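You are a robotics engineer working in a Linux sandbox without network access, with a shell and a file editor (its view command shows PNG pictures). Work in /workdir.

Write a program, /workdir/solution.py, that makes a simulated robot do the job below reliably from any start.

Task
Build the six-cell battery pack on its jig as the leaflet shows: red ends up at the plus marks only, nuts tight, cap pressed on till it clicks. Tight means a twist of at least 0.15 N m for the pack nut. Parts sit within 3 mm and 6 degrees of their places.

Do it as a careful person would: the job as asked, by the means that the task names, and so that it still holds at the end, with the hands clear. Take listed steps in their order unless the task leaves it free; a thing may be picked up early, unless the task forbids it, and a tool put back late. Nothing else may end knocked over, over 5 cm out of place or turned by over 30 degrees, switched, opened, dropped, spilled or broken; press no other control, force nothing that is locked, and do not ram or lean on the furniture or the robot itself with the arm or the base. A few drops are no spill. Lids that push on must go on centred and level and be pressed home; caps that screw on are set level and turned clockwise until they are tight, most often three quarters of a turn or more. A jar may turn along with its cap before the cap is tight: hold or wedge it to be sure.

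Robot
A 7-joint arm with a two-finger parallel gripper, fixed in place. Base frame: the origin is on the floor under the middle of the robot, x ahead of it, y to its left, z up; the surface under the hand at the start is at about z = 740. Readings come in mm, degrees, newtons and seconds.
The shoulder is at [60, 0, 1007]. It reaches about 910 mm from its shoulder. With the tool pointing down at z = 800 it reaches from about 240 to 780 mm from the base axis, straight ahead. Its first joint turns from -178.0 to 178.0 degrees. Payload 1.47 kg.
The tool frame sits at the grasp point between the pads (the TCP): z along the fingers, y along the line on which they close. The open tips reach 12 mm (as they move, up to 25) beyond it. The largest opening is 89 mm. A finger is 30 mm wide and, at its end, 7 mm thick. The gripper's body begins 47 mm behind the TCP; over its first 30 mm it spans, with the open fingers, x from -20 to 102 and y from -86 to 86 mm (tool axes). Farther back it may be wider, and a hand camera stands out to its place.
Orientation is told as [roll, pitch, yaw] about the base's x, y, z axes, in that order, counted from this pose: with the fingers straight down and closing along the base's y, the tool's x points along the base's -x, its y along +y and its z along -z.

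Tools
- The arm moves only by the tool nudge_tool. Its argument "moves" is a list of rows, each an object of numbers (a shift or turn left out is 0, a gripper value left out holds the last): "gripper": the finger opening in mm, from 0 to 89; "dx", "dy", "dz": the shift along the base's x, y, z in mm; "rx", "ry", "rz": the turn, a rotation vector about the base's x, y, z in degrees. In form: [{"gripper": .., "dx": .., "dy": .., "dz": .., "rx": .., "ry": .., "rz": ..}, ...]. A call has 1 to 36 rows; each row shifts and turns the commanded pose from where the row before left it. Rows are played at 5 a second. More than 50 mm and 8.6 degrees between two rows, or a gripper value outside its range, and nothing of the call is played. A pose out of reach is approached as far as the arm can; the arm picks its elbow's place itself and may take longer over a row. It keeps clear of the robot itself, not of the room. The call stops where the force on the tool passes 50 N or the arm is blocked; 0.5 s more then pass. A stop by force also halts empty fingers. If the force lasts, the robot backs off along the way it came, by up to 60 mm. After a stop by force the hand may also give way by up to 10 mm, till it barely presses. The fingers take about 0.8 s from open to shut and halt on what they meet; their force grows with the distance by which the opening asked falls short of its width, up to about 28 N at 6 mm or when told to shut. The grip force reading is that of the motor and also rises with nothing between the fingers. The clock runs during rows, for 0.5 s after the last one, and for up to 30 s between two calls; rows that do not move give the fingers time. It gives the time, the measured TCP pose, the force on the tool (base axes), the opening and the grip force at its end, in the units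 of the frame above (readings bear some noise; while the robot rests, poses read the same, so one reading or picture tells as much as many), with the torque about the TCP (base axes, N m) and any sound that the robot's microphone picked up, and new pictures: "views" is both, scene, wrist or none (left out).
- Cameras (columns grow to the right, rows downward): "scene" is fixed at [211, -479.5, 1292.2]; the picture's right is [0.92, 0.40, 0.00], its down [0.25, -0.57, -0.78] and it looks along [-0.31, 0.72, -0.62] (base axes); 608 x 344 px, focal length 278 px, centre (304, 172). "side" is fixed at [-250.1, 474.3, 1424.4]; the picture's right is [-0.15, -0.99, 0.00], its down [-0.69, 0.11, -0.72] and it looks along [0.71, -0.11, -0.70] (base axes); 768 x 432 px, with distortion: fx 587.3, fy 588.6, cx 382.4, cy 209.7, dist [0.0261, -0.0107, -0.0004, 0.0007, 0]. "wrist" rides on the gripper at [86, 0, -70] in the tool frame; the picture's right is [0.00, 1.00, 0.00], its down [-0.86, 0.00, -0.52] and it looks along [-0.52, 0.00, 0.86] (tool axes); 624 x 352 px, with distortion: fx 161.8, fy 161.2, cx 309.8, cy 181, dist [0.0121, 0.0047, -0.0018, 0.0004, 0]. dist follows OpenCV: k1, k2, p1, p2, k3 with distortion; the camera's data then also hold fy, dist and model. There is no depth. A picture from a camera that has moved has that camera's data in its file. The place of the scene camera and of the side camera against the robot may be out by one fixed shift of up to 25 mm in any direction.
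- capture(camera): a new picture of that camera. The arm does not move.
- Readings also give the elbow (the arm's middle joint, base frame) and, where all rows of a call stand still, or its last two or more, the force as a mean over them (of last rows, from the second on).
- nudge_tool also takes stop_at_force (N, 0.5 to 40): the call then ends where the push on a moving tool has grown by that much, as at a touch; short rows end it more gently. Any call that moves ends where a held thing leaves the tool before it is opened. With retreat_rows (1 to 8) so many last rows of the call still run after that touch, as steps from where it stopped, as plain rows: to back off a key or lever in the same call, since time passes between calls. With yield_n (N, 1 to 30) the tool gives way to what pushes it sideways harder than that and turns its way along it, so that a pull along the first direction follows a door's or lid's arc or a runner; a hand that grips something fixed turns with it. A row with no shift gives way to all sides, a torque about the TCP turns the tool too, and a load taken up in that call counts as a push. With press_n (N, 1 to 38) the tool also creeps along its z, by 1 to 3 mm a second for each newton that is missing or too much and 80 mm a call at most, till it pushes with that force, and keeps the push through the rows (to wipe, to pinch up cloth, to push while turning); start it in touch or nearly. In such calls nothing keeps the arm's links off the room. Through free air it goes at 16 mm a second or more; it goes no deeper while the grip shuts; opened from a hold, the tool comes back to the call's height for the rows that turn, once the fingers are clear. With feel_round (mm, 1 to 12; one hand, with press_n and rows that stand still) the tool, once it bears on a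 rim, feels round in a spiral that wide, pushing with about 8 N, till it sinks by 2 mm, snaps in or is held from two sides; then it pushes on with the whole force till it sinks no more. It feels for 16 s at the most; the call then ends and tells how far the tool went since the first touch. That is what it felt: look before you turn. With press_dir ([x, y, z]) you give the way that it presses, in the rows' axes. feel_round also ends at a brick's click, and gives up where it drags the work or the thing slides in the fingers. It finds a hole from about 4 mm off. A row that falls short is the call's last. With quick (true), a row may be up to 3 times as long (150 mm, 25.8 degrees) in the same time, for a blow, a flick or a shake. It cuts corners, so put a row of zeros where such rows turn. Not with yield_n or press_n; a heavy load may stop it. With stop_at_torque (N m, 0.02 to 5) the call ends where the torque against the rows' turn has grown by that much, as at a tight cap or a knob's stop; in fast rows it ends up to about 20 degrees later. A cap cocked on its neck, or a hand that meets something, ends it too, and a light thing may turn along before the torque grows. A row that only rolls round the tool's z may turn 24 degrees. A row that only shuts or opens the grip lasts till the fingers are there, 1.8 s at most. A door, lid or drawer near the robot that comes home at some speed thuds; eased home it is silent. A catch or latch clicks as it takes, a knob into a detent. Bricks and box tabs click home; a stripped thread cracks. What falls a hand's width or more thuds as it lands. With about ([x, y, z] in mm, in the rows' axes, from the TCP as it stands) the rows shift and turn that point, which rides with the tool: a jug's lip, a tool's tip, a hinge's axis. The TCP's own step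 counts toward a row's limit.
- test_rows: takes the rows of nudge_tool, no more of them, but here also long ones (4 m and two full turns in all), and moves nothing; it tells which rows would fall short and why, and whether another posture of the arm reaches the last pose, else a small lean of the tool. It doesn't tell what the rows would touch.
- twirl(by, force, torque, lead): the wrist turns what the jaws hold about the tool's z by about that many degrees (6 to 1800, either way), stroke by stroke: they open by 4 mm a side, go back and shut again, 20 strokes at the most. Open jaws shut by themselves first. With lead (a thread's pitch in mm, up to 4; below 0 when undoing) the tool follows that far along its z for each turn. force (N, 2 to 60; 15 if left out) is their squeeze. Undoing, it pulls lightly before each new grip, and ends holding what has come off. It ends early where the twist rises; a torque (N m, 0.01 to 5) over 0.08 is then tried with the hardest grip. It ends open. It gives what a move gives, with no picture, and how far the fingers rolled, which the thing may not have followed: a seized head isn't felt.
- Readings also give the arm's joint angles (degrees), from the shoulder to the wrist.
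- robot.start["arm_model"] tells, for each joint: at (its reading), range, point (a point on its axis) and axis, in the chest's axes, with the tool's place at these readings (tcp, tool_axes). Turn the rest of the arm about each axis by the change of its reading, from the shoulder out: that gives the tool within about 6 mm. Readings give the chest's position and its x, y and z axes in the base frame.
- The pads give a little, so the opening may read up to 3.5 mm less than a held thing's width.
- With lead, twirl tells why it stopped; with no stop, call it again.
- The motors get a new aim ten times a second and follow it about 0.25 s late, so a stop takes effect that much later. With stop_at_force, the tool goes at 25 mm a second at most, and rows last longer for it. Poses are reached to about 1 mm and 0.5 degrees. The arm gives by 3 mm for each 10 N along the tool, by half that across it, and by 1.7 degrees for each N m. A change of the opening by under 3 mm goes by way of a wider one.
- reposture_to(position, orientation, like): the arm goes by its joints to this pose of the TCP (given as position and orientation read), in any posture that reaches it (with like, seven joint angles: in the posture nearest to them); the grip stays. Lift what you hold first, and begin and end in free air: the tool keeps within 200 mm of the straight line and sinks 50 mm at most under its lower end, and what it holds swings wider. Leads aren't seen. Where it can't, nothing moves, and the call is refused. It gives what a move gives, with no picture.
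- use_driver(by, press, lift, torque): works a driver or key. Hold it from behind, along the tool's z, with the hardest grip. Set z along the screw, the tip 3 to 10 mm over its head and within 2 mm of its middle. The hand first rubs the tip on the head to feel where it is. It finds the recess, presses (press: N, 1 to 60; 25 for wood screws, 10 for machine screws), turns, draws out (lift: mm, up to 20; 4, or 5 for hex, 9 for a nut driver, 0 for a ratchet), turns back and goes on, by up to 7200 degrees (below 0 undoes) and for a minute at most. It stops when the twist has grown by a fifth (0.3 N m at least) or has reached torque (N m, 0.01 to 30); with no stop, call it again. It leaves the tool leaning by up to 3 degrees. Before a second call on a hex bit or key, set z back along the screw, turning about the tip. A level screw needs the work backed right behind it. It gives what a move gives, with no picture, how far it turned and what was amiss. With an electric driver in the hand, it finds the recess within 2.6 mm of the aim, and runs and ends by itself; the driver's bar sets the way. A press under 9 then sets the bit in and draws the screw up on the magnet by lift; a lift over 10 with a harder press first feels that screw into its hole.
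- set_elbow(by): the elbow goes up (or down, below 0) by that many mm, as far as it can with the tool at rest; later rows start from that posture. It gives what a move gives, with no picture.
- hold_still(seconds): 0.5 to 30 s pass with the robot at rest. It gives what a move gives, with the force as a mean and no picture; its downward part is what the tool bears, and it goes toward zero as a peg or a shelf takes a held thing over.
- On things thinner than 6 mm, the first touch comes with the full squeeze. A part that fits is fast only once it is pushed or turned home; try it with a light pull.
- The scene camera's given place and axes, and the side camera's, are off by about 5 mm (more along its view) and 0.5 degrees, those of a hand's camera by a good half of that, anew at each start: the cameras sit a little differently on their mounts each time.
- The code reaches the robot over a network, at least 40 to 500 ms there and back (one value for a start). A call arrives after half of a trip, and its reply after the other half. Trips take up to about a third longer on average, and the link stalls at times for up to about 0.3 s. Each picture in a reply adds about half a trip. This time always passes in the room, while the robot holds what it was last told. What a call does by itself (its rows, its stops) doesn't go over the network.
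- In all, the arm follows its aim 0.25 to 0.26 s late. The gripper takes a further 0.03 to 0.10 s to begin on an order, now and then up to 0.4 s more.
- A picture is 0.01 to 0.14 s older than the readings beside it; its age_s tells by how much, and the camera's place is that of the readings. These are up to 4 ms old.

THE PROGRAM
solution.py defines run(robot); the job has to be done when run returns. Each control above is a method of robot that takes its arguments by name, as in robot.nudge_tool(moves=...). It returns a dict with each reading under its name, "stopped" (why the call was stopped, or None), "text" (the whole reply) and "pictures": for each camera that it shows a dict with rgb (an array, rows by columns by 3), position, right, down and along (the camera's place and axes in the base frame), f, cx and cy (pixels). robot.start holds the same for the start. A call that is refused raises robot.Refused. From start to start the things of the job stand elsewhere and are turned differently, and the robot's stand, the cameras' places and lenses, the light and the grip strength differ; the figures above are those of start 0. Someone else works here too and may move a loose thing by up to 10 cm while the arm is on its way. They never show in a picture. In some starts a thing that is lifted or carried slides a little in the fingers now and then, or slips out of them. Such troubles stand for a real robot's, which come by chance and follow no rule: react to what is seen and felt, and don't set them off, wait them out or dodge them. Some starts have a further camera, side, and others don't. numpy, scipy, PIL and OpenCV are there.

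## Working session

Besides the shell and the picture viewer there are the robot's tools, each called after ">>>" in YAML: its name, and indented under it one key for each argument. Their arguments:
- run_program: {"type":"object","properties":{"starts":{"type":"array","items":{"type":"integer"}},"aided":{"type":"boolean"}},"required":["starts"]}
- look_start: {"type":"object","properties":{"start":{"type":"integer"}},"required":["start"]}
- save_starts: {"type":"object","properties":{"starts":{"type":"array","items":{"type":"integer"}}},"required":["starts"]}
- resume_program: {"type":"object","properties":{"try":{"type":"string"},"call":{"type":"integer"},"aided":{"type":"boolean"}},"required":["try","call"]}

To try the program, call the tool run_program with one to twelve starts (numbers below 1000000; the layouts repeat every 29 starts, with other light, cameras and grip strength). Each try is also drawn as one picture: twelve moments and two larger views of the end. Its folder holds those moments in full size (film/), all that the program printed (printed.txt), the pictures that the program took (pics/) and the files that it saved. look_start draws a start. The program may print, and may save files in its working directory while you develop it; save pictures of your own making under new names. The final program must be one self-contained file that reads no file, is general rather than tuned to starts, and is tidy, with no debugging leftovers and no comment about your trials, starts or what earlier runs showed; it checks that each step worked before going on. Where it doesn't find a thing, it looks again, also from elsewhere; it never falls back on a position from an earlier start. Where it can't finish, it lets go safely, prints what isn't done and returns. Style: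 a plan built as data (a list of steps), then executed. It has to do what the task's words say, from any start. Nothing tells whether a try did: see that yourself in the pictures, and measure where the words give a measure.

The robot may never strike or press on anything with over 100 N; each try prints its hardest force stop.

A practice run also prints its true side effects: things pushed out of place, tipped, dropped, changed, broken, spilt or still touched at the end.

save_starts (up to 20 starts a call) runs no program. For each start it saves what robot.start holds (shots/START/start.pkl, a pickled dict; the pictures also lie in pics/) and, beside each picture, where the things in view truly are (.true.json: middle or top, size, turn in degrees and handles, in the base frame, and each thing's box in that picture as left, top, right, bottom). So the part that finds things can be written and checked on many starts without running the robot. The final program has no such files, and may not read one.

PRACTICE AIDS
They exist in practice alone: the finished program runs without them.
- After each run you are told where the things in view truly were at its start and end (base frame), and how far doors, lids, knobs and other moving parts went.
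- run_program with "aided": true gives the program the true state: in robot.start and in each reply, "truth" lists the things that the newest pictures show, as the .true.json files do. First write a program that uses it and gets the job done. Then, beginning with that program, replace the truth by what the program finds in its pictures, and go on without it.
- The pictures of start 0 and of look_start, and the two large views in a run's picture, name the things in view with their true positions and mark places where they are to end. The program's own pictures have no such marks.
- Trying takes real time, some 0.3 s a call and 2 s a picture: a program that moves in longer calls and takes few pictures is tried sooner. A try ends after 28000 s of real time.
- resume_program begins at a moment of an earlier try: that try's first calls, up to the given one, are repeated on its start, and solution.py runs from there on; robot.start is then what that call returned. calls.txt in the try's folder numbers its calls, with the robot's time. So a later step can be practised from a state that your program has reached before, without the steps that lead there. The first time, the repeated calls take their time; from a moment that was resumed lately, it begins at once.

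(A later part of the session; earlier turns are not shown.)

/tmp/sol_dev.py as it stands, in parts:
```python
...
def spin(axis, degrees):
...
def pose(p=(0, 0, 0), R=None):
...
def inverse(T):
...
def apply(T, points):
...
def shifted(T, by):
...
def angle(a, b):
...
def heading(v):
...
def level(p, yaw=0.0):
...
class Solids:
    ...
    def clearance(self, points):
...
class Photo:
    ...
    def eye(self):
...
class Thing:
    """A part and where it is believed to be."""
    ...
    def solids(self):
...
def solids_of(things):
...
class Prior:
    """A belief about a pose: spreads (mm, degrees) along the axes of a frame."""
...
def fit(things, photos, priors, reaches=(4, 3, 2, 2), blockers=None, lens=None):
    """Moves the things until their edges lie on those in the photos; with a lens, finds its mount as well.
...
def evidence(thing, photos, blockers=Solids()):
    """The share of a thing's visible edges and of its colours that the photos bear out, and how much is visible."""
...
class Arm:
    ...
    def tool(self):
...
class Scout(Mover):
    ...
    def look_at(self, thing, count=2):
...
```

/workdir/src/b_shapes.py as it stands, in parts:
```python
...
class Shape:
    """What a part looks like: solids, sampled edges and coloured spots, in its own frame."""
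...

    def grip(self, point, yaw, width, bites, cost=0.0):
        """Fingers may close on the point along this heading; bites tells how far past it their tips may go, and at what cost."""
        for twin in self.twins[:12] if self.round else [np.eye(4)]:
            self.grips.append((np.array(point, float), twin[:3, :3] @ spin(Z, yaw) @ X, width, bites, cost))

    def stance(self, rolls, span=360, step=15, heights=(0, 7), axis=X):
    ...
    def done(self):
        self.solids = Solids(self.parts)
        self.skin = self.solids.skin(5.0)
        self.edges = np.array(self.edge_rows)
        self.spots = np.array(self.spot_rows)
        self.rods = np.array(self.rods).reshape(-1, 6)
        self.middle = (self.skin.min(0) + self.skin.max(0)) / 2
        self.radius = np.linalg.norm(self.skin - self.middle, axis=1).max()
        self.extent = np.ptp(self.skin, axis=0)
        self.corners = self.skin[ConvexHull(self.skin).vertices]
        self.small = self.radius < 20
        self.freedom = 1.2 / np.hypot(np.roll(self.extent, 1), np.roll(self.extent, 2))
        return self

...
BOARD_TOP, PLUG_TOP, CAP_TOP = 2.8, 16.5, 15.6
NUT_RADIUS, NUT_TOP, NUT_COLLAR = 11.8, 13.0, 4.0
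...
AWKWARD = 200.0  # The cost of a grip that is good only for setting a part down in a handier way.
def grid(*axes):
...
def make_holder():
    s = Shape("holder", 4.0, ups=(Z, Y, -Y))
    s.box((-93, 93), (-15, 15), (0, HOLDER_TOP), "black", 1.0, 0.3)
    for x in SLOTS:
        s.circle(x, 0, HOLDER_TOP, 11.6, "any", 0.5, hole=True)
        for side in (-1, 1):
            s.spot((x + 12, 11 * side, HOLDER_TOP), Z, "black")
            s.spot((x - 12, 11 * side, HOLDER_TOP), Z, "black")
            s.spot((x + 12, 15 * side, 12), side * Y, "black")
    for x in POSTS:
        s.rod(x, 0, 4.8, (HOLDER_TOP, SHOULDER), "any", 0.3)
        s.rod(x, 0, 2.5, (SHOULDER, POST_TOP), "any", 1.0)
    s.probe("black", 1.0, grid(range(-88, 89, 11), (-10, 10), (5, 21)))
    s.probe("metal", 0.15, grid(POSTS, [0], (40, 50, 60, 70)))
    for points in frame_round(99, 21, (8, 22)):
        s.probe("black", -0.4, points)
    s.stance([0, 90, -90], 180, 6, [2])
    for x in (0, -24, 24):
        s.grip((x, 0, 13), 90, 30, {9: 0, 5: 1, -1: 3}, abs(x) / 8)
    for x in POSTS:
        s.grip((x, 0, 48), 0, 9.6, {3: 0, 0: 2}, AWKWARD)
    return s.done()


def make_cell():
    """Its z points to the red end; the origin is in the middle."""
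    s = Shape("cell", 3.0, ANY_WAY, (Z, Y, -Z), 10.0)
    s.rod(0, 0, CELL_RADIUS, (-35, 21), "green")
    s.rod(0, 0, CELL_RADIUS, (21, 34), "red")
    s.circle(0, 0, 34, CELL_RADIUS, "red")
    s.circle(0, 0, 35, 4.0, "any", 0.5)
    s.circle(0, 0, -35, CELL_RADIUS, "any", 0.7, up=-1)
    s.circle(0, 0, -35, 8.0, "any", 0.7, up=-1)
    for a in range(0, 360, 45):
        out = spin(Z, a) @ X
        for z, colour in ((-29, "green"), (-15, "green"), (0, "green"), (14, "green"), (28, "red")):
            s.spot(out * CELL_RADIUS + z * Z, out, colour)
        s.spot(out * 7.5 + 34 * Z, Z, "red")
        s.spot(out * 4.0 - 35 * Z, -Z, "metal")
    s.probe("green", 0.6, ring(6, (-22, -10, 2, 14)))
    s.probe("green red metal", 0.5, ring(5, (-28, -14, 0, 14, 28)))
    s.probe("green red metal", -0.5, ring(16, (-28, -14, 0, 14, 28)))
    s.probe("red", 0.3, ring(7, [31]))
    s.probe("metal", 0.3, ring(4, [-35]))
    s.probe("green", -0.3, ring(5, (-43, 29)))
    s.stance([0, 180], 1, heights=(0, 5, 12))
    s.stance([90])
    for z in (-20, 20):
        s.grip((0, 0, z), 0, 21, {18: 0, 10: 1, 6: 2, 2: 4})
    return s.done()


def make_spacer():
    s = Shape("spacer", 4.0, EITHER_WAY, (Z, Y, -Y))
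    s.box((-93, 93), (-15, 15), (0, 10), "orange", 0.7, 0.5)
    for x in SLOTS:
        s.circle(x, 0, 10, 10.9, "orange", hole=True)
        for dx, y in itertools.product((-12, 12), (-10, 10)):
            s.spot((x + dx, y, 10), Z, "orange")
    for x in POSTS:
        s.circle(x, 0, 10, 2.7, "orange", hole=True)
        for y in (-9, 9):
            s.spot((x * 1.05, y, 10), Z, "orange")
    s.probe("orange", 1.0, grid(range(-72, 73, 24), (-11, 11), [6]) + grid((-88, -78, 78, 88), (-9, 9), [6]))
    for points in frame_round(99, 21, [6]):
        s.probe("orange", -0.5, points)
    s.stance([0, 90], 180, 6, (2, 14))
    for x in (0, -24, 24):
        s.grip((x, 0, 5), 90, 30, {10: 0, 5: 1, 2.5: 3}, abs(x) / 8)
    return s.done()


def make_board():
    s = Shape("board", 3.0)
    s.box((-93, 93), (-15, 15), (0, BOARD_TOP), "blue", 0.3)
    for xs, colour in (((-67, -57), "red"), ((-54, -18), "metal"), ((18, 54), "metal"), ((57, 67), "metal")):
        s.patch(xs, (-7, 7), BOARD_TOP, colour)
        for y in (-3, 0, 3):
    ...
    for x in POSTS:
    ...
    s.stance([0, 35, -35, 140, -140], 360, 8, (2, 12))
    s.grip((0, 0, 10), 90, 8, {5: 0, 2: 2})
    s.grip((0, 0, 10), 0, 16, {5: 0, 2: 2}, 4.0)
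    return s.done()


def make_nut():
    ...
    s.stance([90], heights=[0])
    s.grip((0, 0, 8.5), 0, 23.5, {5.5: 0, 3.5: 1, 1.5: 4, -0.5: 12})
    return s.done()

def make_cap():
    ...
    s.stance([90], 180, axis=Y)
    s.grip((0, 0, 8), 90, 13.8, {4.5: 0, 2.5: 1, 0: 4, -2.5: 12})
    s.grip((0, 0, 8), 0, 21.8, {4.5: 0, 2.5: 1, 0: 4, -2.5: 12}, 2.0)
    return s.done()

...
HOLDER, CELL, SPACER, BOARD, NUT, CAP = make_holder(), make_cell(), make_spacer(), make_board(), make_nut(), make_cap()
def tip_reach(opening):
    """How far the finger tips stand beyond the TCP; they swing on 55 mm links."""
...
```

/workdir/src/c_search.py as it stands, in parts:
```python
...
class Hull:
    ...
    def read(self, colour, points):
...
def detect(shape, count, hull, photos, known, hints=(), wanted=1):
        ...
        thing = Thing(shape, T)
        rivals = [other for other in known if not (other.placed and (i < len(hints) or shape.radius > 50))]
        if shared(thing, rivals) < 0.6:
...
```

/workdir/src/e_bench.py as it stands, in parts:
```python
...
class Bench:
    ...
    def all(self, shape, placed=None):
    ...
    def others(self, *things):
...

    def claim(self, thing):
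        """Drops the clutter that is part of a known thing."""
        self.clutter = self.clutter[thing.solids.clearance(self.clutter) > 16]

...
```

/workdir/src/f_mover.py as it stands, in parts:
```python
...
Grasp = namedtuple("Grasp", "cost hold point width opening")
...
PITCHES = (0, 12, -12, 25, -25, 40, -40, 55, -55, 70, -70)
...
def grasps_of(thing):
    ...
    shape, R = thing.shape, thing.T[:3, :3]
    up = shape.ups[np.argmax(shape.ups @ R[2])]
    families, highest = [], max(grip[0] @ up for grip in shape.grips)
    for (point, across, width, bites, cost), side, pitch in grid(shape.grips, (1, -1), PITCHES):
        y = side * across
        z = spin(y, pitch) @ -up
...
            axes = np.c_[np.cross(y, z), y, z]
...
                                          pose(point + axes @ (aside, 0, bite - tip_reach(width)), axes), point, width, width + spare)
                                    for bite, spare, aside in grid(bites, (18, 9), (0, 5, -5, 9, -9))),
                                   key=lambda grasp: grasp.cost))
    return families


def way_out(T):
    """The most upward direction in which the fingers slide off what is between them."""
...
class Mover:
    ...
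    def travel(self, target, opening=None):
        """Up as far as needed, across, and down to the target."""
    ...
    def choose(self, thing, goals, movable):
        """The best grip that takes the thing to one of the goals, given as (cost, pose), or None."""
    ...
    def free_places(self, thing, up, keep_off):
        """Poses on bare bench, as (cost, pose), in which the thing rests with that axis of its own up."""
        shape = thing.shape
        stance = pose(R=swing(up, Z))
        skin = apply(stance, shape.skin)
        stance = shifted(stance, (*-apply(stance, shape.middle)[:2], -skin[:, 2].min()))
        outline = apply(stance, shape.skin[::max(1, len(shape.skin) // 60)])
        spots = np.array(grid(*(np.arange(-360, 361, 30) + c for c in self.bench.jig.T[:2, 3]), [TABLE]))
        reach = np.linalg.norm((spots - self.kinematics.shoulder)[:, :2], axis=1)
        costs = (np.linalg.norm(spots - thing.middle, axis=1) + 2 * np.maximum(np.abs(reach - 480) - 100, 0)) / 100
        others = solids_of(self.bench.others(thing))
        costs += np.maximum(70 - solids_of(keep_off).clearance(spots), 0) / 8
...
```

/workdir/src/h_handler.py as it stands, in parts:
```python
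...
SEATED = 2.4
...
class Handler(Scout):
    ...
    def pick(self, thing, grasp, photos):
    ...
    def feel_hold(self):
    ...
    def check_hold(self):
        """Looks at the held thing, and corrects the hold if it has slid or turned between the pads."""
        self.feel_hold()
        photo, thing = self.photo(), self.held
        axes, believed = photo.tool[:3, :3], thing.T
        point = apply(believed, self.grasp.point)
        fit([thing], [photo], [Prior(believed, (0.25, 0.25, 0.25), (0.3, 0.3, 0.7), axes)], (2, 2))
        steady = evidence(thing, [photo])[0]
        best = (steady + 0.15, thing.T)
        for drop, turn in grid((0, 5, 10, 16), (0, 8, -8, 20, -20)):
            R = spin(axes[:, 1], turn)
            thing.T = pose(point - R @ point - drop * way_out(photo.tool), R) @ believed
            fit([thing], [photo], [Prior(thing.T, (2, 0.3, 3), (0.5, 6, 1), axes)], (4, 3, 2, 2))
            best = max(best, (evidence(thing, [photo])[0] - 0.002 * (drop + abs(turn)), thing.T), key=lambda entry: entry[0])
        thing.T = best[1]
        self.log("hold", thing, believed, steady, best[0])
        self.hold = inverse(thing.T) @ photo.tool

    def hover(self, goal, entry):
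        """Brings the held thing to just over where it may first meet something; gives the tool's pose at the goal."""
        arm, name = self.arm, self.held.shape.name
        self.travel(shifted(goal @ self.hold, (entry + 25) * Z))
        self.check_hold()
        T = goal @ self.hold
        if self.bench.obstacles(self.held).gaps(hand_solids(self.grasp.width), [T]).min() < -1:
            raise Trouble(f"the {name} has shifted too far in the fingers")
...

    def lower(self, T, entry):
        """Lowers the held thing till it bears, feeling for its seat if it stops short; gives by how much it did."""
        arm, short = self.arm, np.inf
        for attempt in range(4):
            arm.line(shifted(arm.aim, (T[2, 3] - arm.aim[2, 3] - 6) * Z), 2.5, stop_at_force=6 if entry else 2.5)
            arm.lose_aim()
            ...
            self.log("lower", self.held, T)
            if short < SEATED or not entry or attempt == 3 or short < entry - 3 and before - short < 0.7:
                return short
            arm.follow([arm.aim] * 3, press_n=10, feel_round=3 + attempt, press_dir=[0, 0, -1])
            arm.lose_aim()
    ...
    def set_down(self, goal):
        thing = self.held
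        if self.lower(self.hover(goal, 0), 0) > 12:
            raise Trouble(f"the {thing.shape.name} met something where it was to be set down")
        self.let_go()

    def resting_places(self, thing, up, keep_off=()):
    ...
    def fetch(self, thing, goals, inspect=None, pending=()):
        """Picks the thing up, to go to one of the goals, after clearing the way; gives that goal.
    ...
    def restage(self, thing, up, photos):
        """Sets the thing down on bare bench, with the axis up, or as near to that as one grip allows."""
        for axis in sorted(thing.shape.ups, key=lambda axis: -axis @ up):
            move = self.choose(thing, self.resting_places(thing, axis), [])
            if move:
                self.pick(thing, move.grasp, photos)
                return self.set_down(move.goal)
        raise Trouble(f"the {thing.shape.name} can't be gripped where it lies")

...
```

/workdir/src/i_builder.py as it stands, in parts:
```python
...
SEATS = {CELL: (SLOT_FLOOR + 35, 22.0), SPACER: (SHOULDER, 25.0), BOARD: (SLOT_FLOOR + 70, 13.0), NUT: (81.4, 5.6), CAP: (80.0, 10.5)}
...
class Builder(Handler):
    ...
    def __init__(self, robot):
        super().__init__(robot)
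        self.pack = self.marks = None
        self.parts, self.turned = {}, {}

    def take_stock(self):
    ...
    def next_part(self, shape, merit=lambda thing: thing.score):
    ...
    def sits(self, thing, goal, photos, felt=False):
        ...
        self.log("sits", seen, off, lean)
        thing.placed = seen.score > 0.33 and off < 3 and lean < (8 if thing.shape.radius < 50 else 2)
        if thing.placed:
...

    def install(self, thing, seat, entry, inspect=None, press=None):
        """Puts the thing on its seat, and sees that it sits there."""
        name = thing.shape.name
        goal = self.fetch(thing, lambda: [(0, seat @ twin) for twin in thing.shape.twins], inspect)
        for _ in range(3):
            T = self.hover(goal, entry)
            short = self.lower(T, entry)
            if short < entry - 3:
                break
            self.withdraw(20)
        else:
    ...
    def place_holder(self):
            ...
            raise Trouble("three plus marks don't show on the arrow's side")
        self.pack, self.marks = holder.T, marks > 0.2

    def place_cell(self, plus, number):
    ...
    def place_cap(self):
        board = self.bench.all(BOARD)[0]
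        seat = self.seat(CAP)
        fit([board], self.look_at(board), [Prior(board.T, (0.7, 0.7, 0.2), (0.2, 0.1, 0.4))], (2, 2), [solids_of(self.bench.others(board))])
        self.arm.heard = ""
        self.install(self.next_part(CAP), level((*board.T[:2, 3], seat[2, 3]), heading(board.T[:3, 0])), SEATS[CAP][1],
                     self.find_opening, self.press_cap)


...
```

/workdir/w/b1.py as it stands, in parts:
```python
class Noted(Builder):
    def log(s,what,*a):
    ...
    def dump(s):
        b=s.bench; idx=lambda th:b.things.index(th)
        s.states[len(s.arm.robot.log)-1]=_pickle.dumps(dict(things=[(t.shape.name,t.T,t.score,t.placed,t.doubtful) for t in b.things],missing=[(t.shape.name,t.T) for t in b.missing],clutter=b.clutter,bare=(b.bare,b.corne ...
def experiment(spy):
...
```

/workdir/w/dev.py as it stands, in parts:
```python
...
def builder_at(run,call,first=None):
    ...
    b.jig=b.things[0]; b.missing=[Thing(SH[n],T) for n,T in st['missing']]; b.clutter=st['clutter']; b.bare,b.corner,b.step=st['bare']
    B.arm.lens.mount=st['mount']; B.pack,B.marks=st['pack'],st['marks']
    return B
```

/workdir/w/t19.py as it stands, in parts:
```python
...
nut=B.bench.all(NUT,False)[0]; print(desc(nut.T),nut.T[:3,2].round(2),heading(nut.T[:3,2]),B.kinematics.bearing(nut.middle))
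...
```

```bash
cd /workdir; cat > w/ed.py <<'E'
def edit(p,*pairs):
    p='/workdir/src/'+p; s=open(p).read()
    for a,b in pairs:
        assert s.count(a)==1,(p,a,s.count(a))
        s=s.replace(a,b)
    open(p,'w').write(s)
E
cd w; python3 - <<'E'
from ed import edit
edit('b_shapes.py',
('''    def grip(self, point, yaw, width, bites, cost=0.0):
        """Fingers may close on the point along this heading; bites tells how far past it their tips may go, and at what cost."""
        for twin in self.twins[:12] if self.round else [np.eye(4)]:
            self.grips.append((np.array(point, float), twin[:3, :3] @ spin(Z, yaw) @ X, width, bites, cost))
''','''    def grip(self, point, across, width, bites, cost=0.0):
        """Fingers may close across the point; bites tells how far past it their tips may go, and at what cost."""
        for twin in self.twins[:12] if self.round and across is not Z else [np.eye(4)]:
            self.grips.append((np.array(point, float), twin[:3, :3] @ across, width, bites, cost))
'''),
("s.grip((x, 0, 13), 90,","s.grip((x, 0, 13), Y,"),
("s.grip((x, 0, 48), 0,","s.grip((x, 0, 48), X,"),
("        s.grip((0, 0, z), 0, 21, {18: 0, 10: 1, 6: 2, 2: 4})\n","        s.grip((0, 0, z), X, 21, {18: 0, 10: 1, 6: 2, 2: 4})\n    s.grip((0, 0, 0), Z, 70, {6: 0, 2: 4}, AWKWARD)\n"),
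("        s.grip((x, 0, 5), 90, 30, {10: 0, 5: 1, 2.5: 3}, abs(x) / 8)\n","        s.grip((x, 0, 5), Y, 30, {10: 0, 5: 1, 2.5: 3}, abs(x) / 8)\n    s.grip((0, 0, 5), Z, 10, {0: 0, -5: 3}, AWKWARD)\n"),
("s.grip((0, 0, 10), 90, 8,","s.grip((0, 0, 10), Y, 8,"),
("    s.grip((0, 0, 10), 0, 16, {5: 0, 2: 2}, 4.0)\n","""    s.grip((0, 0, 10), X, 16, {5: 0, 2: 2}, 4.0)
    for x in (-30, 30):
        s.grip((x, 0, 1.4), Z, BOARD_TOP, {-3: 0, -7: 3}, AWKWARD)
        s.grip((x, 0, 1.4), Y, 30, {6: 0, 1: 3}, AWKWARD)
"""),
('s = Shape("board", 3.0)','s = Shape("board", 3.0, ups=(Z, Y, -Y, -Z))'),
("    s.grip((0, 0, 8.5), 0, 23.5, {5.5: 0, 3.5: 1, 1.5: 4, -0.5: 12})\n","    s.grip((0, 0, 8.5), X, 23.5, {5.5: 0, 3.5: 1, 1.5: 4, -0.5: 12})\n    s.grip((0, 0, 6.5), Z, NUT_TOP, {7: 0, 3: 3}, AWKWARD)\n"),
("s.grip((0, 0, 8), 90, 13.8,","s.grip((0, 0, 8), Y, 13.8,"),
("    s.grip((0, 0, 8), 0, 21.8, {4.5: 0, 2.5: 1, 0: 4, -2.5: 12}, 2.0)\n","    s.grip((0, 0, 8), X, 21.8, {4.5: 0, 2.5: 1, 0: 4, -2.5: 12}, 2.0)\n    s.grip((0, 0, 8), Z, CAP_TOP, {4: 0, 1: 3}, AWKWARD)\n"),
("        self.small = self.radius < 20\n","        self.small, self.long = self.radius < 20, self.radius > 50\n"),
)
edit('c_search.py',("(i < len(hints) or shape.radius > 50)","(i < len(hints) or shape.long)"))
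edit('e_bench.py',('''    def claim(self, thing):
        """Drops the clutter that is part of a known thing."""
        self.clutter = self.clutter[thing.solids.clearance(self.clutter) > 16]''','''    def claim(self, thing, margin=16):
        """Drops the clutter that is part of a known thing."""
        self.clutter = self.clutter[thing.solids.clearance(self.clutter) > margin]'''))
edit('f_mover.py',('''    up = shape.ups[np.argmax(shape.ups @ R[2])]
    families, highest = [], max(grip[0] @ up for grip in shape.grips)
    for (point, across, width, bites, cost), side, pitch in grid(shape.grips, (1, -1), PITCHES):
        y = side * across
        z = spin(y, pitch) @ -up
        if abs(y @ up) < 0.1 and angle(R @ z, -Z) < 80 and (point @ up > highest - 10 or not shape.round):
            axes = np.c_[np.cross(y, z), y, z]
            families.append(sorted((Grasp(cost + abs(pitch) / 30 + bites[bite] + 9 / spare + abs(aside) / 3,
                                          pose(point + axes @ (aside, 0, bite - tip_reach(width)), axes), point, width, width + spare)
                                    for bite, spare, aside in grid(bites, (18, 9), (0, 5, -5, 9, -9))),
                                   key=lambda grasp: grasp.cost))
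    return families
''','''    families = []
    for up, (point, across, width, bites, cost) in grid(shape.ups, shape.grips):
        if up @ R[2] < min(0.6, (shape.ups @ R[2]).max()) or abs(across @ up) > 0.1 or (point - shape.middle) @ up < -15:
            continue
        for y, pitch in grid((across, -across), PITCHES):
            z = spin(y, pitch) @ -up
            if angle(R @ z, -Z) < 80:
                axes = np.c_[np.cross(y, z), y, z]
                family = [Grasp(cost + abs(pitch) / 30 + bites[bite] + 9 / spare + abs(aside) / 3,
                                pose(point + axes @ (aside, 0, bite - tip_reach(width)), axes), point, width, width + spare)
                          for bite, spare, aside in grid(bites, (18, 9), (0, 5, -5, 9, -9))]
                families.append(sorted(family, key=lambda grasp: grasp.cost))
    return families
'''),("(point - shape.middle) @ up < -15:","shape.round and point @ up < -15:"))
edit('h_handler.py',
('''        """Looks at the held thing, and corrects the hold if it has slid or turned between the pads."""
        self.feel_hold()
        photo, thing = self.photo(), self.held
        axes, believed = photo.tool[:3, :3], thing.T
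        point = apply(believed, self.grasp.point)
        fit([thing], [photo], [Prior(believed, (0.25, 0.25, 0.25), (0.3, 0.3, 0.7), axes)], (2, 2))
        steady = evidence(thing, [photo])[0]
        best = (steady + 0.15, thing.T)
        for drop, turn in grid((0, 5, 10, 16), (0, 8, -8, 20, -20)):
            R = spin(axes[:, 1], turn)
            thing.T = pose(point - R @ point - drop * way_out(photo.tool), R) @ believed
            fit([thing], [photo], [Prior(thing.T, (2, 0.3, 3), (0.5, 6, 1), axes)], (4, 3, 2, 2))
            best = max(best, (evidence(thing, [photo])[0] - 0.002 * (drop + abs(turn)), thing.T), key=lambda entry: entry[0])
        thing.T = best[1]
        self.log("hold", thing, believed, steady, best[0])
        self.hold = inverse(thing.T) @ photo.tool

    def hover(self, goal, entry):
        """Brings the held thing to just over where it may first meet something; gives the tool's pose at the goal."""
        arm, name = self.arm, self.held.shape.name
        self.travel(shifted(goal @ self.hold, (entry + 25) * Z))
        self.check_hold()
        T = goal @ self.hold
''','''        """Looks at the held thing, corrects the hold if it has slid or turned between the pads, and gives the photo."""
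        self.feel_hold()
        photo, thing = self.photo(), self.held
        across, out, believed = photo.tool[:3, 1], way_out(photo.tool), thing.T
        axes, point = np.c_[np.cross(across, out), across, out], apply(believed, self.grasp.point)
        shift, tilt = (0.25, 0.4) if thing.shape.long else (0.1, 0.03)
        fit([thing], [photo], [Prior(believed, shift, tilt)], (2, 2))
        tries = [(evidence(thing, [photo])[0], thing.T)]
        for drop, turn in grid((3, 8, 14), (0, 8, -8, 20, -20)):
            R = spin(across, turn)
            thing.T = pose(point - R @ point - drop * out, R) @ believed
            fit([thing], [photo], [Prior(thing.T, (shift, shift, 3), (tilt, 5 if turn else tilt, tilt), axes)], (4, 3, 2, 2))
            tries.append((evidence(thing, [photo])[0] - (0.3 if turn else 0.1) - 0.003 * drop, thing.T))
        thing.T = max(tries, key=lambda entry: entry[0])[1]
        self.log("hold", thing, believed, tries[0][0], max(entry[0] for entry in tries[1:]) + 0.15)
        self.hold = inverse(thing.T) @ photo.tool
        return photo

    def hover(self, goal, entry):
        """Carries the held thing to well over where it may first meet something, and gives a photo from there."""
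        self.travel(shifted(goal @ self.hold, (entry + 25) * Z))
        return self.check_hold()

    def approach(self, goal, entry):
        """Brings the held thing to just over where it may first meet something; gives the tool's pose at the goal."""
        arm, name, T = self.arm, self.held.shape.name, goal @ self.hold
'''),
('''    def lower(self, T, entry):
        """Lowers the held thing till it bears, feeling for its seat if it stops short; gives by how much it did."""
        arm, short = self.arm, np.inf
        for attempt in range(4):
''','''    def lower(self, goal, entry):
        """Lowers the held thing till it bears, feeling for its seat if it stops short; gives by how much it did."""
        arm, T, short = self.arm, self.approach(goal, entry), np.inf
        rounds = (2, 3) if self.held.shape is NUT else (3, 4, 5)
        for radius in (*rounds, None):
'''),
("if short < SEATED or not entry or attempt == 3 or","if short < SEATED or not entry or not radius or"),
("feel_round=3 + attempt","feel_round=radius"),
("        if self.lower(self.hover(goal, 0), 0) > 12:\n","        self.hover(goal, 0)\n        if self.lower(goal, 0) > 12:\n"),
('''        for axis in sorted(thing.shape.ups, key=lambda axis: -axis @ up):
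            move = self.choose(thing, self.resting_places(thing, axis), [])
            if move:
                self.pick(thing, move.grasp, photos)
                return self.set_down(move.goal)
''','''        shape = thing.shape
        leaning = [spin(X, roll) @ Z for roll in (50, -50, 135, -135)] if shape in (SPACER, BOARD) else []
        for axis in sorted([*shape.ups, *leaning], key=lambda axis: -axis @ up):
            move = self.choose(thing, self.resting_places(thing, axis), [])
            if move:
                self.pick(thing, move.grasp, photos)
                return self.set_down(move.goal)
        self.bench.claim(thing, 40)
'''),
)
edit('i_builder.py',
("lean < (8 if thing.shape.radius < 50 else 2)","lean < (2 if thing.shape.long else 8)"),
('''    def install(self, thing, seat, entry, inspect=None, press=None):
        """Puts the thing on its seat, and sees that it sits there."""
        name = thing.shape.name
        goal = self.fetch(thing, lambda: [(0, seat @ twin) for twin in thing.shape.twins], inspect)
        for _ in range(3):
            T = self.hover(goal, entry)
            short = self.lower(T, entry)
            if short < entry - 3:
                break
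''','''    def track_pack(self, photo, point):
        """Follows the pack, which has some play in the jig, as the photo shows it at the point; gives its shift."""
        placed = [thing for thing in self.bench.things if thing.placed]
        total, weights = np.zeros(3), 1.0
        for thing in [thing for thing in placed if thing.shape.long]:
            seen, blockers = Thing(thing.shape, thing.T), solids_of(self.bench.others(thing))
            spread = fit([seen], [photo], [Prior(thing.T, (1.5, 1.5, 0.05), (0.02, 0.02, 0.3))], (3, 2, 2), [blockers])
            weight = evidence(seen, [photo], blockers)[0] / (spread[:2].max() ** 2 + 0.04)
            total, weights = total + weight * (apply(seen.T @ inverse(thing.T), point) - point), weights + weight
        shift = total / weights * (1, 1, 0)
        self.log("track", shift, weights)
        for thing in placed:
            thing.T = shifted(thing.T, shift)
        return shift

    def on_post(self, nut, goal):
        """Whether the held nut is round its post, and hasn't slid down beside it."""
        photo = self.photo()
        post = goal[:3, 3] + self.track_pack(photo, goal[:3, 3])
        fit([nut], [photo], [Prior(nut.T, (1.5, 1.5, 0.2), 3)], (3, 2, 2))
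        self.log("on post", nut.T[:3, 3] - post)
        return np.linalg.norm((nut.T[:3, 3] - post)[:2]) < 3.2

    def install(self, thing, seat, entry, inspect=None, press=None):
        """Puts the thing on its seat, and sees that it sits there."""
        name = thing.shape.name
        goal = self.fetch(thing, lambda: [(0, seat @ twin) for twin in thing.shape.twins], inspect)
        for _ in range(3):
            goal = shifted(goal, self.track_pack(self.hover(goal, entry), goal[:3, 3]))
            short = self.lower(goal, entry)
            if short < entry - 3 and (thing.shape is not NUT or self.on_post(thing, goal)):
                break
'''),
('''        self.pack = self.marks = None
        self.parts, self.turned = {}, {}
''','''        self.marks, self.parts, self.turned = None, {}, {}

    @property
    def pack(self):
        return self.bench.all(HOLDER)[0].T
'''),
("        self.pack, self.marks = holder.T, marks > 0.2\n","        self.marks = marks > 0.2\n"),
('''        board = self.bench.all(BOARD)[0]
        seat = self.seat(CAP)
        fit([board], self.look_at(board), [Prior(board.T, (0.7, 0.7, 0.2), (0.2, 0.1, 0.4))], (2, 2), [solids_of(self.bench.others(board))])
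        self.arm.heard = ""
        self.install(self.next_part(CAP), level((*board.T[:2, 3], seat[2, 3]), heading(board.T[:3, 0])), SEATS[CAP][1],
                     self.find_opening, self.press_cap)
''','''        board = self.bench.all(BOARD)[0]
        blockers = solids_of(self.bench.others(board))
        fit([board], self.look_at(board), [Prior(board.T, (0.7, 0.7, 0.2), (0.2, 0.1, 0.4))], (2, 2), [blockers])
        seat = level((*board.T[:2, 3], self.seat(CAP)[2, 3]), heading(board.T[:3, 0]))
        self.arm.heard = ""
        self.install(self.next_part(CAP), seat, SEATS[CAP][1], self.find_opening, self.press_cap)
'''),
)
E
sed -i 's/pack=s.pack,//; s/B.pack,B.marks,B.turned=st\[.pack.\],/B.marks,B.turned=/' b1.py; sed -i "s/B.pack,B.marks=st\['pack'\],/B.marks=/" dev.py; grep -n "B.marks" b1.py dev.py | cut -c1-200; python3 t19.py | tail -32 | cut -c1-130| awk 'NR>10 && NR<26'; ./mk.sh b1.py
```

```text
b1.py:37:        B.arm.lens.mount=st['mount']; B.marks,B.turned=st['marks'],st['turned']; B.parts={k:b.things[i] for k,i in st['parts'].items()}
dev.py:81:    B.arm.lens.mount=st['mount']; B.marks=st['marks']
[ 0.2   0.79 -0.57] [-0.1 -0.6 -0.8] [ 43.  55.   0.  81. 103.  27.  56.] [56.] inf [  0. -38.]
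[-0.23 -0.91 -0.34] [-0.1 -0.3  0.9] [ 55.  72.   0.  41. -16. 116. 161.] [-90.] inf [-21.  -4.]
[ 0.23  0.91 -0.34] [-0.1 -0.3 -0.9] [ 39.  57.   0.  85. 124.  43.  33.] [51.] inf [  2. -67.]
[ 0. -0. -1.] [ 0.2  1.  -0. ] [ 47.  83.   0.  16.   0.  81. -29.] [-90.] inf [-21.   6.]
[ 0.05  0.2  -0.98] [0.2 0.9 0.2] [ 45.  69.   0.  44.   7.  57. -34.] [19.] inf [-10.   3.]
[-0.05 -0.2  -0.98] [ 0.2  0.9 -0.2] [ 48.  67.   0.  44.  -5.  76. -26.] [-90.] inf [-21.   3.]
[ 0.1   0.41 -0.91] [0.2 0.9 0.4] [ 44.  58.   0.  69.  24.  33. -49.] [44.] inf [-33.  -0.]
[-0.1  -0.41 -0.91] [ 0.2  0.9 -0.4] [ 50.  68.   0.  42.  -9.  88. -24.] [-90.] inf [-20.  -0.]
[ 0.16  0.62 -0.77] [0.2 0.7 0.6] [ 45.  55.   0.  79.  63.  22. -85.] [54.] inf [-18.  -2.]
[-0.16 -0.62 -0.77] [ 0.2  0.7 -0.6] [ 52.  69.   0.  41. -12.  99. -22.] [-90.] inf [-39.  -6.]
[ 0.2   0.79 -0.57] [0.1 0.6 0.8] [  43.   55.    0.   81.  103.   27. -124.] [26.] inf [ 0. -4.]
[-0.2  -0.79 -0.57] [ 0.1  0.6 -0.8] [ 54.  70.   0.  41. -15. 109. -20.] [-90.] inf [-30. -38.]
[ 0.23  0.91 -0.34] [0.1 0.3 0.9] [  39.   57.    0.   85.  124.   43. -147.] [3.] inf [ 2. -4.]
[-0.23 -0.91 -0.34] [ 0.1  0.3 -0.9] [ 55.  72.   0.  41. -16. 116. -19.] [-90.] inf [-13. -67.]
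623 [[608. 552. 752.]
```

>>> run_program:
  starts: [14,34,3,7]
  aided: true

```text
start 14: the program ran to its end; ended at 1111 s after 391 calls; force stops 0; side effects: none; picture: runs/025_start14/film.png
truly, at the start (base frame, mm): cell holder middle [428.0, 518.0, 783.0], turned -41.0 degrees; battery cell middle [170.0, 534.0, 780.0], turned -43.0 degrees; battery cell middle [127.0, 473.0, 775.0], turned -87.0 degrees; battery cell middle [71.0, 520.0, 775.0], turned -116.0 degrees; battery cell middle [244.0, 536.0, 780.0], turned -43.0 degrees; battery cell middle [279.0, 720.0, 775.0], turned -28.0 degrees; battery cell middle [279.0, 574.0, 780.0], turned -43.0 degrees; cell spacer middle [309.0, 360.0, 760.0], turned -48.0 degrees; contact board middle [263.0, 319.0, 763.0], turned -48.0 degrees; pack nut middle [341.0, 404.0, 752.0], turned 59.0 degrees; pack nut middle [546.0, 449.0, 746.0], turned -36.0 degrees; connector cap middle [427.0, 288.0, 748.0], turned -105.0 degrees; pack parts board middle [286.0, 339.0, 747.0], turned -48.0 degrees; cell stand middle [225.0, 554.0, 750.0], turned -43.0 degrees
truly, at the end (base frame, mm): cell holder middle [378.0, 435.0, 791.0], turned -45.0 degrees; battery cell middle [421.0, 393.0, 787.0], turned 7.0 degrees; battery cell middle [336.0, 478.0, 787.0], turned -42.0 degrees; battery cell middle [404.0, 410.0, 787.0], turned -105.0 degrees; battery cell middle [353.0, 461.0, 787.0], turned 12.0 degrees; battery cell middle [370.0, 444.0, 787.0], turned -29.0 degrees; battery cell middle [387.0, 427.0, 787.0], turned 42.0 degrees; cell spacer middle [378.0, 435.0, 815.0], turned -45.0 degrees; contact board middle [379.0, 435.0, 830.0], turned -45.0 degrees; pack nut middle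 [436.0, 377.0, 831.0], turned 84.0 degrees; pack nut middle [320.0, 493.0, 831.0], turned 23.0 degrees; connector cap middle [379.0, 435.0, 835.0], turned -46.0 degrees; pack parts board middle [286.0, 339.0, 747.0], turned -48.0 degrees; nut board middle [489.0, 288.0, 747.0], turned -45.0 degrees; cell stand middle [224.0, 554.0, 750.0], turned -43.0 degrees; battery pack leaflet middle [634.0, 596.0, 873.0], turned -38.0 degrees
The pack is built.

start 34: the program ran to its end; ended at 2170 s after 715 calls; force stops 0; side effects: none; picture: runs/025_start34/film.png
truly, at the start (base frame, mm): cell holder middle [505.0, 554.0, 783.0], turned -53.0 degrees; battery cell middle [277.0, 498.0, 780.0], turned -45.0 degrees; battery cell middle [230.0, 400.0, 775.0], turned -40.0 degrees; battery cell middle [287.0, 602.0, 775.0], turned 176.0 degrees; battery cell middle [351.0, 498.0, 780.0], turned -45.0 degrees; battery cell middle [248.0, 562.0, 775.0], turned 141.0 degrees; battery cell middle [387.0, 535.0, 780.0], turned -45.0 degrees; cell spacer middle [386.0, 331.0, 760.0], turned -37.0 degrees; contact board middle [453.0, 170.0, 752.0], turned 157.0 degrees; pack nut middle [493.0, 321.0, 746.0], turned 168.0 degrees; pack nut middle [616.0, 335.0, 746.0], turned 117.0 degrees; connector cap middle [595.0, 265.0, 747.0], turned -115.0 degrees; red motor arm middle [635.0, 44.0, 770.0], turned -45.0 degrees; pack parts board middle [367.0, 306.0, 747.0], turned -37.0 degrees; yellow motor arm middle [681.0, 90.0, 770.0], turned -45.0 degrees; nut board middle [659.0, 272.0, 747.0], turned -42.0 degrees
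truly, at the end (base frame, mm): cell holder middle [484.0, 400.0, 791.0], turned -45.0 degrees; battery cell middle [526.0, 357.0, 787.0], turned 57.0 degrees; battery cell middle [441.0, 442.0, 787.0], turned 31.0 degrees; battery cell middle [476.0, 408.0, 787.0], turned 132.0 degrees; battery cell middle [458.0, 425.0, 787.0], turned 9.0 degrees; battery cell middle [510.0, 374.0, 787.0], turned 48.0 degrees; battery cell middle [493.0, 391.0, 787.0], turned -140.0 degrees; cell spacer middle [484.0, 400.0, 815.0], turned -45.0 degrees; contact board middle [484.0, 399.0, 830.0], turned -45.0 degrees; pack nut middle [426.0, 458.0, 832.0], turned -99.0 degrees; pack nut middle [515.0, 220.0, 746.0], turned 172.0 degrees; connector cap middle [595.0, 265.0, 747.0], turned -115.0 degrees; nut board middle [659.0, 271.0, 747.0], turned -43.0 degrees; pack parts board middle [367.0, 306.0, 747.0], turned -37.0 degrees; yellow motor arm middle [681.0, 90.0, 770.0], turned -45.0 degrees; red motor arm middle [635.0, 44.0, 770.0], turned -45.0 degrees
Trying to put in cell 3 with its red end down: a move ended early: stopped in row 1: the held thing left the tool; the commanded pose is now the measured one.
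Trying to put in cell 3 with its red end down: a move ended early: stopped in row 5: the held thing left the tool; the commanded pose is now the measured one.
Trying to put on the second nut: a move ended early: stopped in row 2: the held thing left the tool; the commanded pose is now the measured one.
Trying to put on the second nut: a move ended early: stopped in row 1: the held thing left the tool; the commanded pose is now the measured one.
Trying to put on the second nut: no way was found to take the nut.
Trying to put on the second nut: no way was found to take the nut.
Not done: put on the second nut; tighten the second nut; tighten the first nut; make sure that the second nut is still tight; press on the cap.

start 3: the program ran to its end; ended at 1239 s after 447 calls; force stops 0; side effects: none; picture: runs/025_start3/film.png
truly, at the start (base frame, mm): cell holder middle [622.0, 397.0, 783.0], turned -51.0 degrees; battery cell middle [242.0, 462.0, 780.0], turned -45.0 degrees; battery cell middle [248.0, 409.0, 775.0], turned 10.0 degrees; battery cell middle [242.0, 570.0, 775.0], turned 177.0 degrees; battery cell middle [315.0, 462.0, 780.0], turned -45.0 degrees; battery cell middle [382.0, 600.0, 775.0], turned 161.0 degrees; battery cell middle [352.0, 499.0, 780.0], turned -45.0 degrees; cell spacer middle [375.0, 291.0, 760.0], turned -45.0 degrees; contact board middle [420.0, 128.0, 748.0], turned -21.0 degrees; pack nut middle [560.0, 218.0, 752.0], turned -45.0 degrees; pack nut middle [576.0, 257.0, 752.0], turned 134.0 degrees; connector cap middle [500.0, 241.0, 748.0], turned 107.0 degrees; pack parts board middle [354.0, 269.0, 747.0], turned -45.0 degrees; cell stand middle [297.0, 481.0, 750.0], turned -45.0 degrees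; black plug middle [159.0, 598.0, 747.0], turned -45.0 degrees
truly, at the end (base frame, mm): cell holder middle [449.0, 364.0, 791.0], turned -45.0 degrees; battery cell middle [492.0, 322.0, 787.0], turned -164.0 degrees; battery cell middle [407.0, 407.0, 787.0], turned 77.0 degrees; battery cell middle [474.0, 338.0, 787.0], turned 129.0 degrees; battery cell middle [424.0, 389.0, 787.0], turned 24.0 degrees; battery cell middle [441.0, 373.0, 787.0], turned 81.0 degrees; battery cell middle [458.0, 355.0, 787.0], turned 165.0 degrees; cell spacer middle [449.0, 364.0, 815.0], turned -45.0 degrees; contact board middle [449.0, 364.0, 830.0], turned -45.0 degrees; pack nut middle [507.0, 306.0, 831.0], turned 148.0 degrees; pack nut middle [391.0, 422.0, 831.0], turned 150.0 degrees; connector cap middle [449.0, 364.0, 835.0], turned 135.0 degrees; pack parts board middle [354.0, 269.0, 747.0], turned -45.0 degrees; nut board middle [561.0, 217.0, 747.0], turned -45.0 degrees; cell stand middle [298.0, 480.0, 750.0], turned -45.0 degrees; battery pack leaflet middle [646.0, 561.0, 873.0], turned -45.0 degrees
The pack is built.

start 7: the program ran to its end; ended at 1143 s after 383 calls; force stops 0; side effects: none; picture: runs/025_start7/film.png
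truly, at the start (base frame, mm): cell holder middle [503.0, 440.0, 783.0], turned -52.0 degrees; battery cell middle [275.0, 404.0, 780.0], turned -40.0 degrees; battery cell middle [388.0, 357.0, 775.0], turned -105.0 degrees; battery cell middle [265.0, 479.0, 775.0], turned -1.0 degrees; battery cell middle [348.0, 411.0, 780.0], turned -40.0 degrees; battery cell middle [432.0, 548.0, 775.0], turned -25.0 degrees; battery cell middle [382.0, 451.0, 780.0], turned -40.0 degrees; cell spacer middle [402.0, 244.0, 760.0], turned -41.0 degrees; contact board middle [361.0, 197.0, 763.0], turned -41.0 degrees; pack nut middle [697.0, 291.0, 746.0], turned 18.0 degrees; pack nut middle [635.0, 297.0, 746.0], turned 63.0 degrees; connector cap middle [580.0, 81.0, 748.0], turned 72.0 degrees; pack parts board middle [382.0, 220.0, 747.0], turned -41.0 degrees; nut board middle [595.0, 182.0, 747.0], turned -45.0 degrees; red motor arm middle [635.0, -27.0, 770.0], turned -45.0 degrees; yellow motor arm middle [681.0, 19.0, 770.0], turned -45.0 degrees
truly, at the end (base frame, mm): cell holder middle [484.0, 329.0, 791.0], turned -45.0 degrees; battery cell middle [527.0, 286.0, 787.0], turned -113.0 degrees; battery cell middle [442.0, 371.0, 787.0], turned 172.0 degrees; battery cell middle [510.0, 303.0, 787.0], turned -87.0 degrees; battery cell middle [459.0, 354.0, 787.0], turned -123.0 degrees; battery cell middle [476.0, 337.0, 787.0], turned -98.0 degrees; battery cell middle [493.0, 320.0, 787.0], turned 161.0 degrees; cell spacer middle [484.0, 329.0, 815.0], turned -45.0 degrees; contact board middle [485.0, 329.0, 830.0], turned -45.0 degrees; pack nut middle [542.0, 271.0, 831.0], turned -132.0 degrees; pack nut middle [427.0, 387.0, 831.0], turned 54.0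 degrees; connector cap middle [485.0, 329.0, 835.0], turned -45.0 degrees; pack parts board middle [382.0, 220.0, 747.0], turned -41.0 degrees; cell stand middle [328.0, 428.0, 750.0], turned -40.0 degrees; nut board middle [595.0, 182.0, 747.0], turned -45.0 degrees; battery pack leaflet middle [657.0, 572.0, 873.0], turned -50.0 degrees
The pack is built.
```

```bash
cd /workdir; cat > w/nt.sh <<'E'
#!/bin/bash
# compact notes: nt.sh RUN FROM TO [exclude-regex]
awk -v a=${2:-0} -v b=${3:-99999} '{n=substr($1,2)+0; if(n>=a&&n<=b)print}' /workdir/runs/$1/notes.txt | grep -v -E "${4:-zzzz}" | sed -e 's/\.0\([],]\)/\1/g' -e 's/, /,/g' -e 's/ dyaw 0//g' -e 's/ blockers \[\]//' -e 's/; the commanded.*//' -e 's/Trying to [^:]*: //' | cut -c1-170
E
chmod +x w/nt.sh; grep -n "cell 3 with its red end down\|second nut" runs/025_start34/notes.txt | head -3 | cut -c1-80; w/nt.sh 025_start34 280 720 "standoff|sits|track" | awk '/=== put on the spacer/{skip=1} /=== put on the second/{skip=0} !skip' | head -120
```

```text
64:#183 t399 === put in cell 3 with its red end down
69:#195 t424 !! Trying to put in cell 3 with its red end down: a move ended earl
76:#217 t501 !! Trying to put in cell 3 with its red end down: a move ended earl
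#284 t690 gripped w 30.3 F [-0.2,-0.1,0]
#288 t696 hold 0.80>0.69 d [-0.2,-0.2,-0.3] r [-0.1,0,-0.2] w 30.3 truth d[-0.2 -0.   0.9] dyaw -180 tilt 0/0
#292 t705 lower err [-0,0.5,0.7] F [-1,-0.4,-0.7]
#295 t709 === put on the contact board
#299 t718 examine board at [453,171,752]: 0.83/1.53 [453,171,752] d[-0.4  0.8  0.3] dyaw 1 tilt 12/13
#299 t718 move cost 6.9 grasp 2.5 open 26 tilt 12>0 goal [485,400,822]
#304 t731 gripped w 8.1 F [0.8,0.6,0.4]
#308 t741 hold 0.86>0.75 d [0.5,0.4,-0] r [0,-0.4,0.2] w 8.1 truth d[-0.1  0.1  0.5] tilt 0/1
#312 t748 lower err [0.6,0.6,1.7] F [0,-0.9,0]
#315 t752 === put on the first nut
#323 t776 examine nut at [493,321,747]: 0.74/2.38 [494,322,747] d[0.8 0.9 0.6] tilt 5/0
#323 t776 move cost 11.5 grasp 4.9 open 42 tilt 17>12 goal [427,458,829]
#329 t819 gripped w 24.0 F [0,-0.3,-0.3]
#333 t825 hold 0.28>0.55 d [0.5,-0,-2.2] r [-0,0,-0] w 23.7 truth d[0.9 0.5 1.2] tilt 0/5
#337 t832 lower err [-0.2,0.2,2] F [-0.3,-0.1,0.4]
#338 t832 on post [-0.1,1.26,1.98]
#341 t837 === run the first nut down
#346 t905 twirl 1050.0 None z 858.8 [[426,457,834],[616,335,746]]
#349 t954 twirl 660.0 None z 855.0 [[426,458,832],[616,335,746]]
#350 t956 === put on the second nut
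#358 t978 examine nut at [617,335,746]: 0.77/2.60 [617,335,747] d[0.8 0.3 0.7] tilt 0/0
#358 t978 move cost 1.9 grasp 0.5 open 42 tilt 0>0 goal [543,341,829]
#364 t992 gripped w 23.2 F [0.1,-0.4,-0.4]
#367 t997 !! a move ended early: stopped in row 2: the held thing left the tool
#376 t1020 examine nut at [613,332,747]: 0.66/1.80 [633,338,746] d[-0.5  0.6  0.3] tilt 180/180
#385 t1043 examine nut at [633,338,746]: 0.64/1.90 [633,338,747] d[-0.2  0.6  0.8] tilt 180/180
#385 t1043 move none
#391 t1085 gripped w 24.0 F [-0.4,-1.7,-0.6]
#394 t1090 !! a move ended early: stopped in row 1: the held thing left the tool
#403 t1113 examine nut at [632,337,748]: 0.66/1.83 [635,336,746] d[-0.3  1.   0.5] tilt 180/180
#411 t1136 examine nut at [635,336,746]: 0.66/1.99 [635,336,747] d[-0.2  1.1  0.8] tilt 180/180
#411 t1136 move none
#417 t1178 gripped w 23.3 F [-0.3,0.4,-0.3]
#421 t1185 hold 0.58>0.46 d [-0,-0,-0] r [0,0,0] w 23.1 truth d[-0.4 -0.6 -0.5] tilt 180/180
#425 t1192 lower err [1,-1.3,-0.3] F [0.1,0,-0.4]
#435 t1214 examine nut at [515,219,746]: 0.65/1.88 [516,220,746] d[0.1 0.6 0.4] tilt 180/180
#435 t1214 move none
#440 t1256 gripped w 23.1 F [-0.1,-0.1,-0.3]
#443 t1260 hold 0.56>0.45 d [-0,0,-0] r [-0,0,-0] w 23.1 truth d[-0.2 -0.1  0.2] tilt 180/180
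#447 t1266 lower err [0.6,-1.8,0.4] F [0.3,0,0]
#457 t1289 examine nut at [515,218,747]: 0.66/1.75 [515,218,746] d[-0.4  0.3  0.4] tilt 180/180
#457 t1289 move none
#462 t1330 gripped w 23.4 F [-0.5,0.6,-0.2]
#465 t1334 hold 0.56>0.47 d [-0,0,-0] r [0,0,-0] w 23.4 truth d[0.6 0.5 0.8] tilt 180/180
#469 t1340 lower err [-0.2,-0.2,0.2] F [0,-0.8,0.4]
#479 t1363 examine nut at [514,220,747]: 0.64/1.66 [513,220,746] d[0.3 0.5 0.2] tilt 180/180
#479 t1363 move none
#484 t1405 gripped w 23.4 F [0.2,0.5,0.7]
#487 t1408 hold 0.58>0.28 d [-0,-0,-0] r [0,0,0] w 23.4 truth d[-0.5  0.2 -0.9] tilt 180/179
#491 t1415 lower err [-0.4,-1.1,-0.7] F [-0.2,-0.3,-0.3]
#501 t1438 examine nut at [514,219,746]: 0.65/1.57 [514,220,746] d[0.4 0.6 0.5] tilt 180/180
#501 t1438 move none
#506 t1480 gripped w 23.1 F [0,0.2,0]
#509 t1483 hold 0.37>0.23 d [-0,0,-0] r [-0,-0,-0] w 23.1 truth d[-0.2 -0.  -0.6] tilt 180/180
#513 t1490 lower err [-0.4,0.6,-0.3] F [-0.7,-0.1,0.7]
#523 t1512 examine nut at [514,221,746]: 0.65/1.84 [514,221,746] d[-0.1  0.  -0.6] tilt 180/180
#523 t1512 move none
#528 t1554 gripped w 23.1 F [-0.2,0.1,0.6]
#531 t1557 hold 0.23>0.14 d [0,0,0] r [-0,0,-0] w 23.1 truth d[ 1.3  0.  -1.8] tilt 180/180
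#535 t1564 lower err [0.5,0.1,-1.6] F [-0.6,0,-0.3]
#545 t1586 examine nut at [515,220,745]: 0.64/1.89 [514,220,746] d[0.3 0.  0.4] tilt 180/180
#545 t1586 move none
#550 t1628 gripped w 23.6 F [-0.9,0.5,0.4]
#553 t1632 hold 0.40>0.18 d [-0,0,-0] r [-0,-0,-0] w 23.6 truth d[-0.3  0.4 -0.2] tilt 180/180
#557 t1638 lower err [0.6,2.1,-0.2] F [-0.3,-0.4,0.6]
#559 t1642 !! no way was found to take the nut.
#567 t1662 examine nut at [515,222,746]: 0.65/1.78 [515,222,746] d[-0.   0.3  0.4] tilt 180/180
#567 t1662 move none
#572 t1704 gripped w 23.7 F [-0.3,-0.3,0.1]
#575 t1708 hold 0.47>0.18 d [-0,0,-0] r [-0,-0,-0] w 23.7 truth d[-0.3  0.2 -0.4] tilt 180/180
#579 t1714 lower err [0.6,-0.7,-0.3] F [-0.3,0.5,0.1]
#589 t1736 examine nut at [515,219,746]: 0.64/1.84 [515,220,746] d[ 0.1  0.8 -0.7] tilt 180/180
#589 t1736 move none
#594 t1778 gripped w 23.8 F [0.3,1,0.6]
#597 t1782 hold 0.51>0.41 d [-0,0,-0] r [0,-0,-0] w 23.8 truth d[ 0.  -0.   0.1] tilt 180/180
#601 t1788 lower err [0.2,-0.2,-0.1] F [0.4,0.3,-0.3]
#611 t1810 examine nut at [515,220,746]: 0.64/1.66 [515,220,746] d[-0.4  0.2  0.1] tilt 180/180
#611 t1810 move none
#616 t1852 gripped w 23.0 F [0.1,-0.3,-0.1]
#619 t1856 hold 0.54>0.45 d [-0,-0,-0] r [0,0,-0] w 23.0 truth d[ 0.3 -0.  -0.3] tilt 180/180
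#623 t1862 lower err [-1.5,-0.6,-0.8] F [-1,-0.4,-1]
#633 t1885 examine nut at [513,219,746]: 0.65/1.70 [513,219,746] d[-0.1  0.5  0.1] tilt 180/180
#633 t1885 move none
#638 t1927 gripped w 23.2 F [0.1,-0.5,-0.1]
#641 t1930 hold 0.33>0.18 d [-0,0,-0] r [-0,-0,-0] w 23.2 truth d[-0.5 -0.2 -1.1] tilt 180/180
#645 t1937 lower err [0.9,0.4,-0.8] F [-0.5,0.1,0.7]
#655 t1959 examine nut at [515,220,746]: 0.67/1.77 [515,221,746] d[0.1 0.9 0.3] tilt 180/180
#655 t1959 move none
#660 t2001 gripped w 24.1 F [0,-0.1,0]
#663 t2005 hold 0.43>0.33 d [-0.1,0,-0] r [-0,-0,-0] w 24.1 truth d[0.2 0.2 0.2] tilt 180/180
#667 t2012 lower err [0.8,-0.8,0.1] F [-0.5,-0.6,0.7]
#677 t2034 examine nut at [515,219,747]: 0.65/1.90 [515,219,746] d[-0.1  0.5  0.2] tilt 180/180
#677 t2034 move none
#682 t2076 gripped w 23.6 F [0.1,0.1,0.1]
#685 t2080 hold 0.34>0.34 d [-0.8,-0,-0.2] r [0,2.6,-0] w 23.6 truth d[-0.6  0.3 -0.1] tilt 177/180
#689 t2086 lower err [0.7,-1,0.1] F [-0.8,-0.9,-1.4]
#699 t2109 examine nut at [515,219,747]: 0.65/1.80 [515,220,746] d[-0.6  0.7 -0.7] tilt 180/179
#699 t2109 move none
#704 t2151 gripped w 23.8 F [-0.4,-0.6,-0.2]
#707 t2154 hold 0.48>0.36 d [-0,-0,-0] r [0,-0,-0] w 23.8 truth d[-0.2  0.3  0.5] tilt 180/180
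#711 t2161 lower err [0.7,-0,-0.1] F [0.3,0.1,0.3]
#713 t2165 !! no way was found to take the nut.
#715 t2169 !! Not done: put on the second nut; tighten the second nut; tighten the first nut; make sure that the second nut is still tight; press on the cap.
#715 t2169 cpu 4409.43
```

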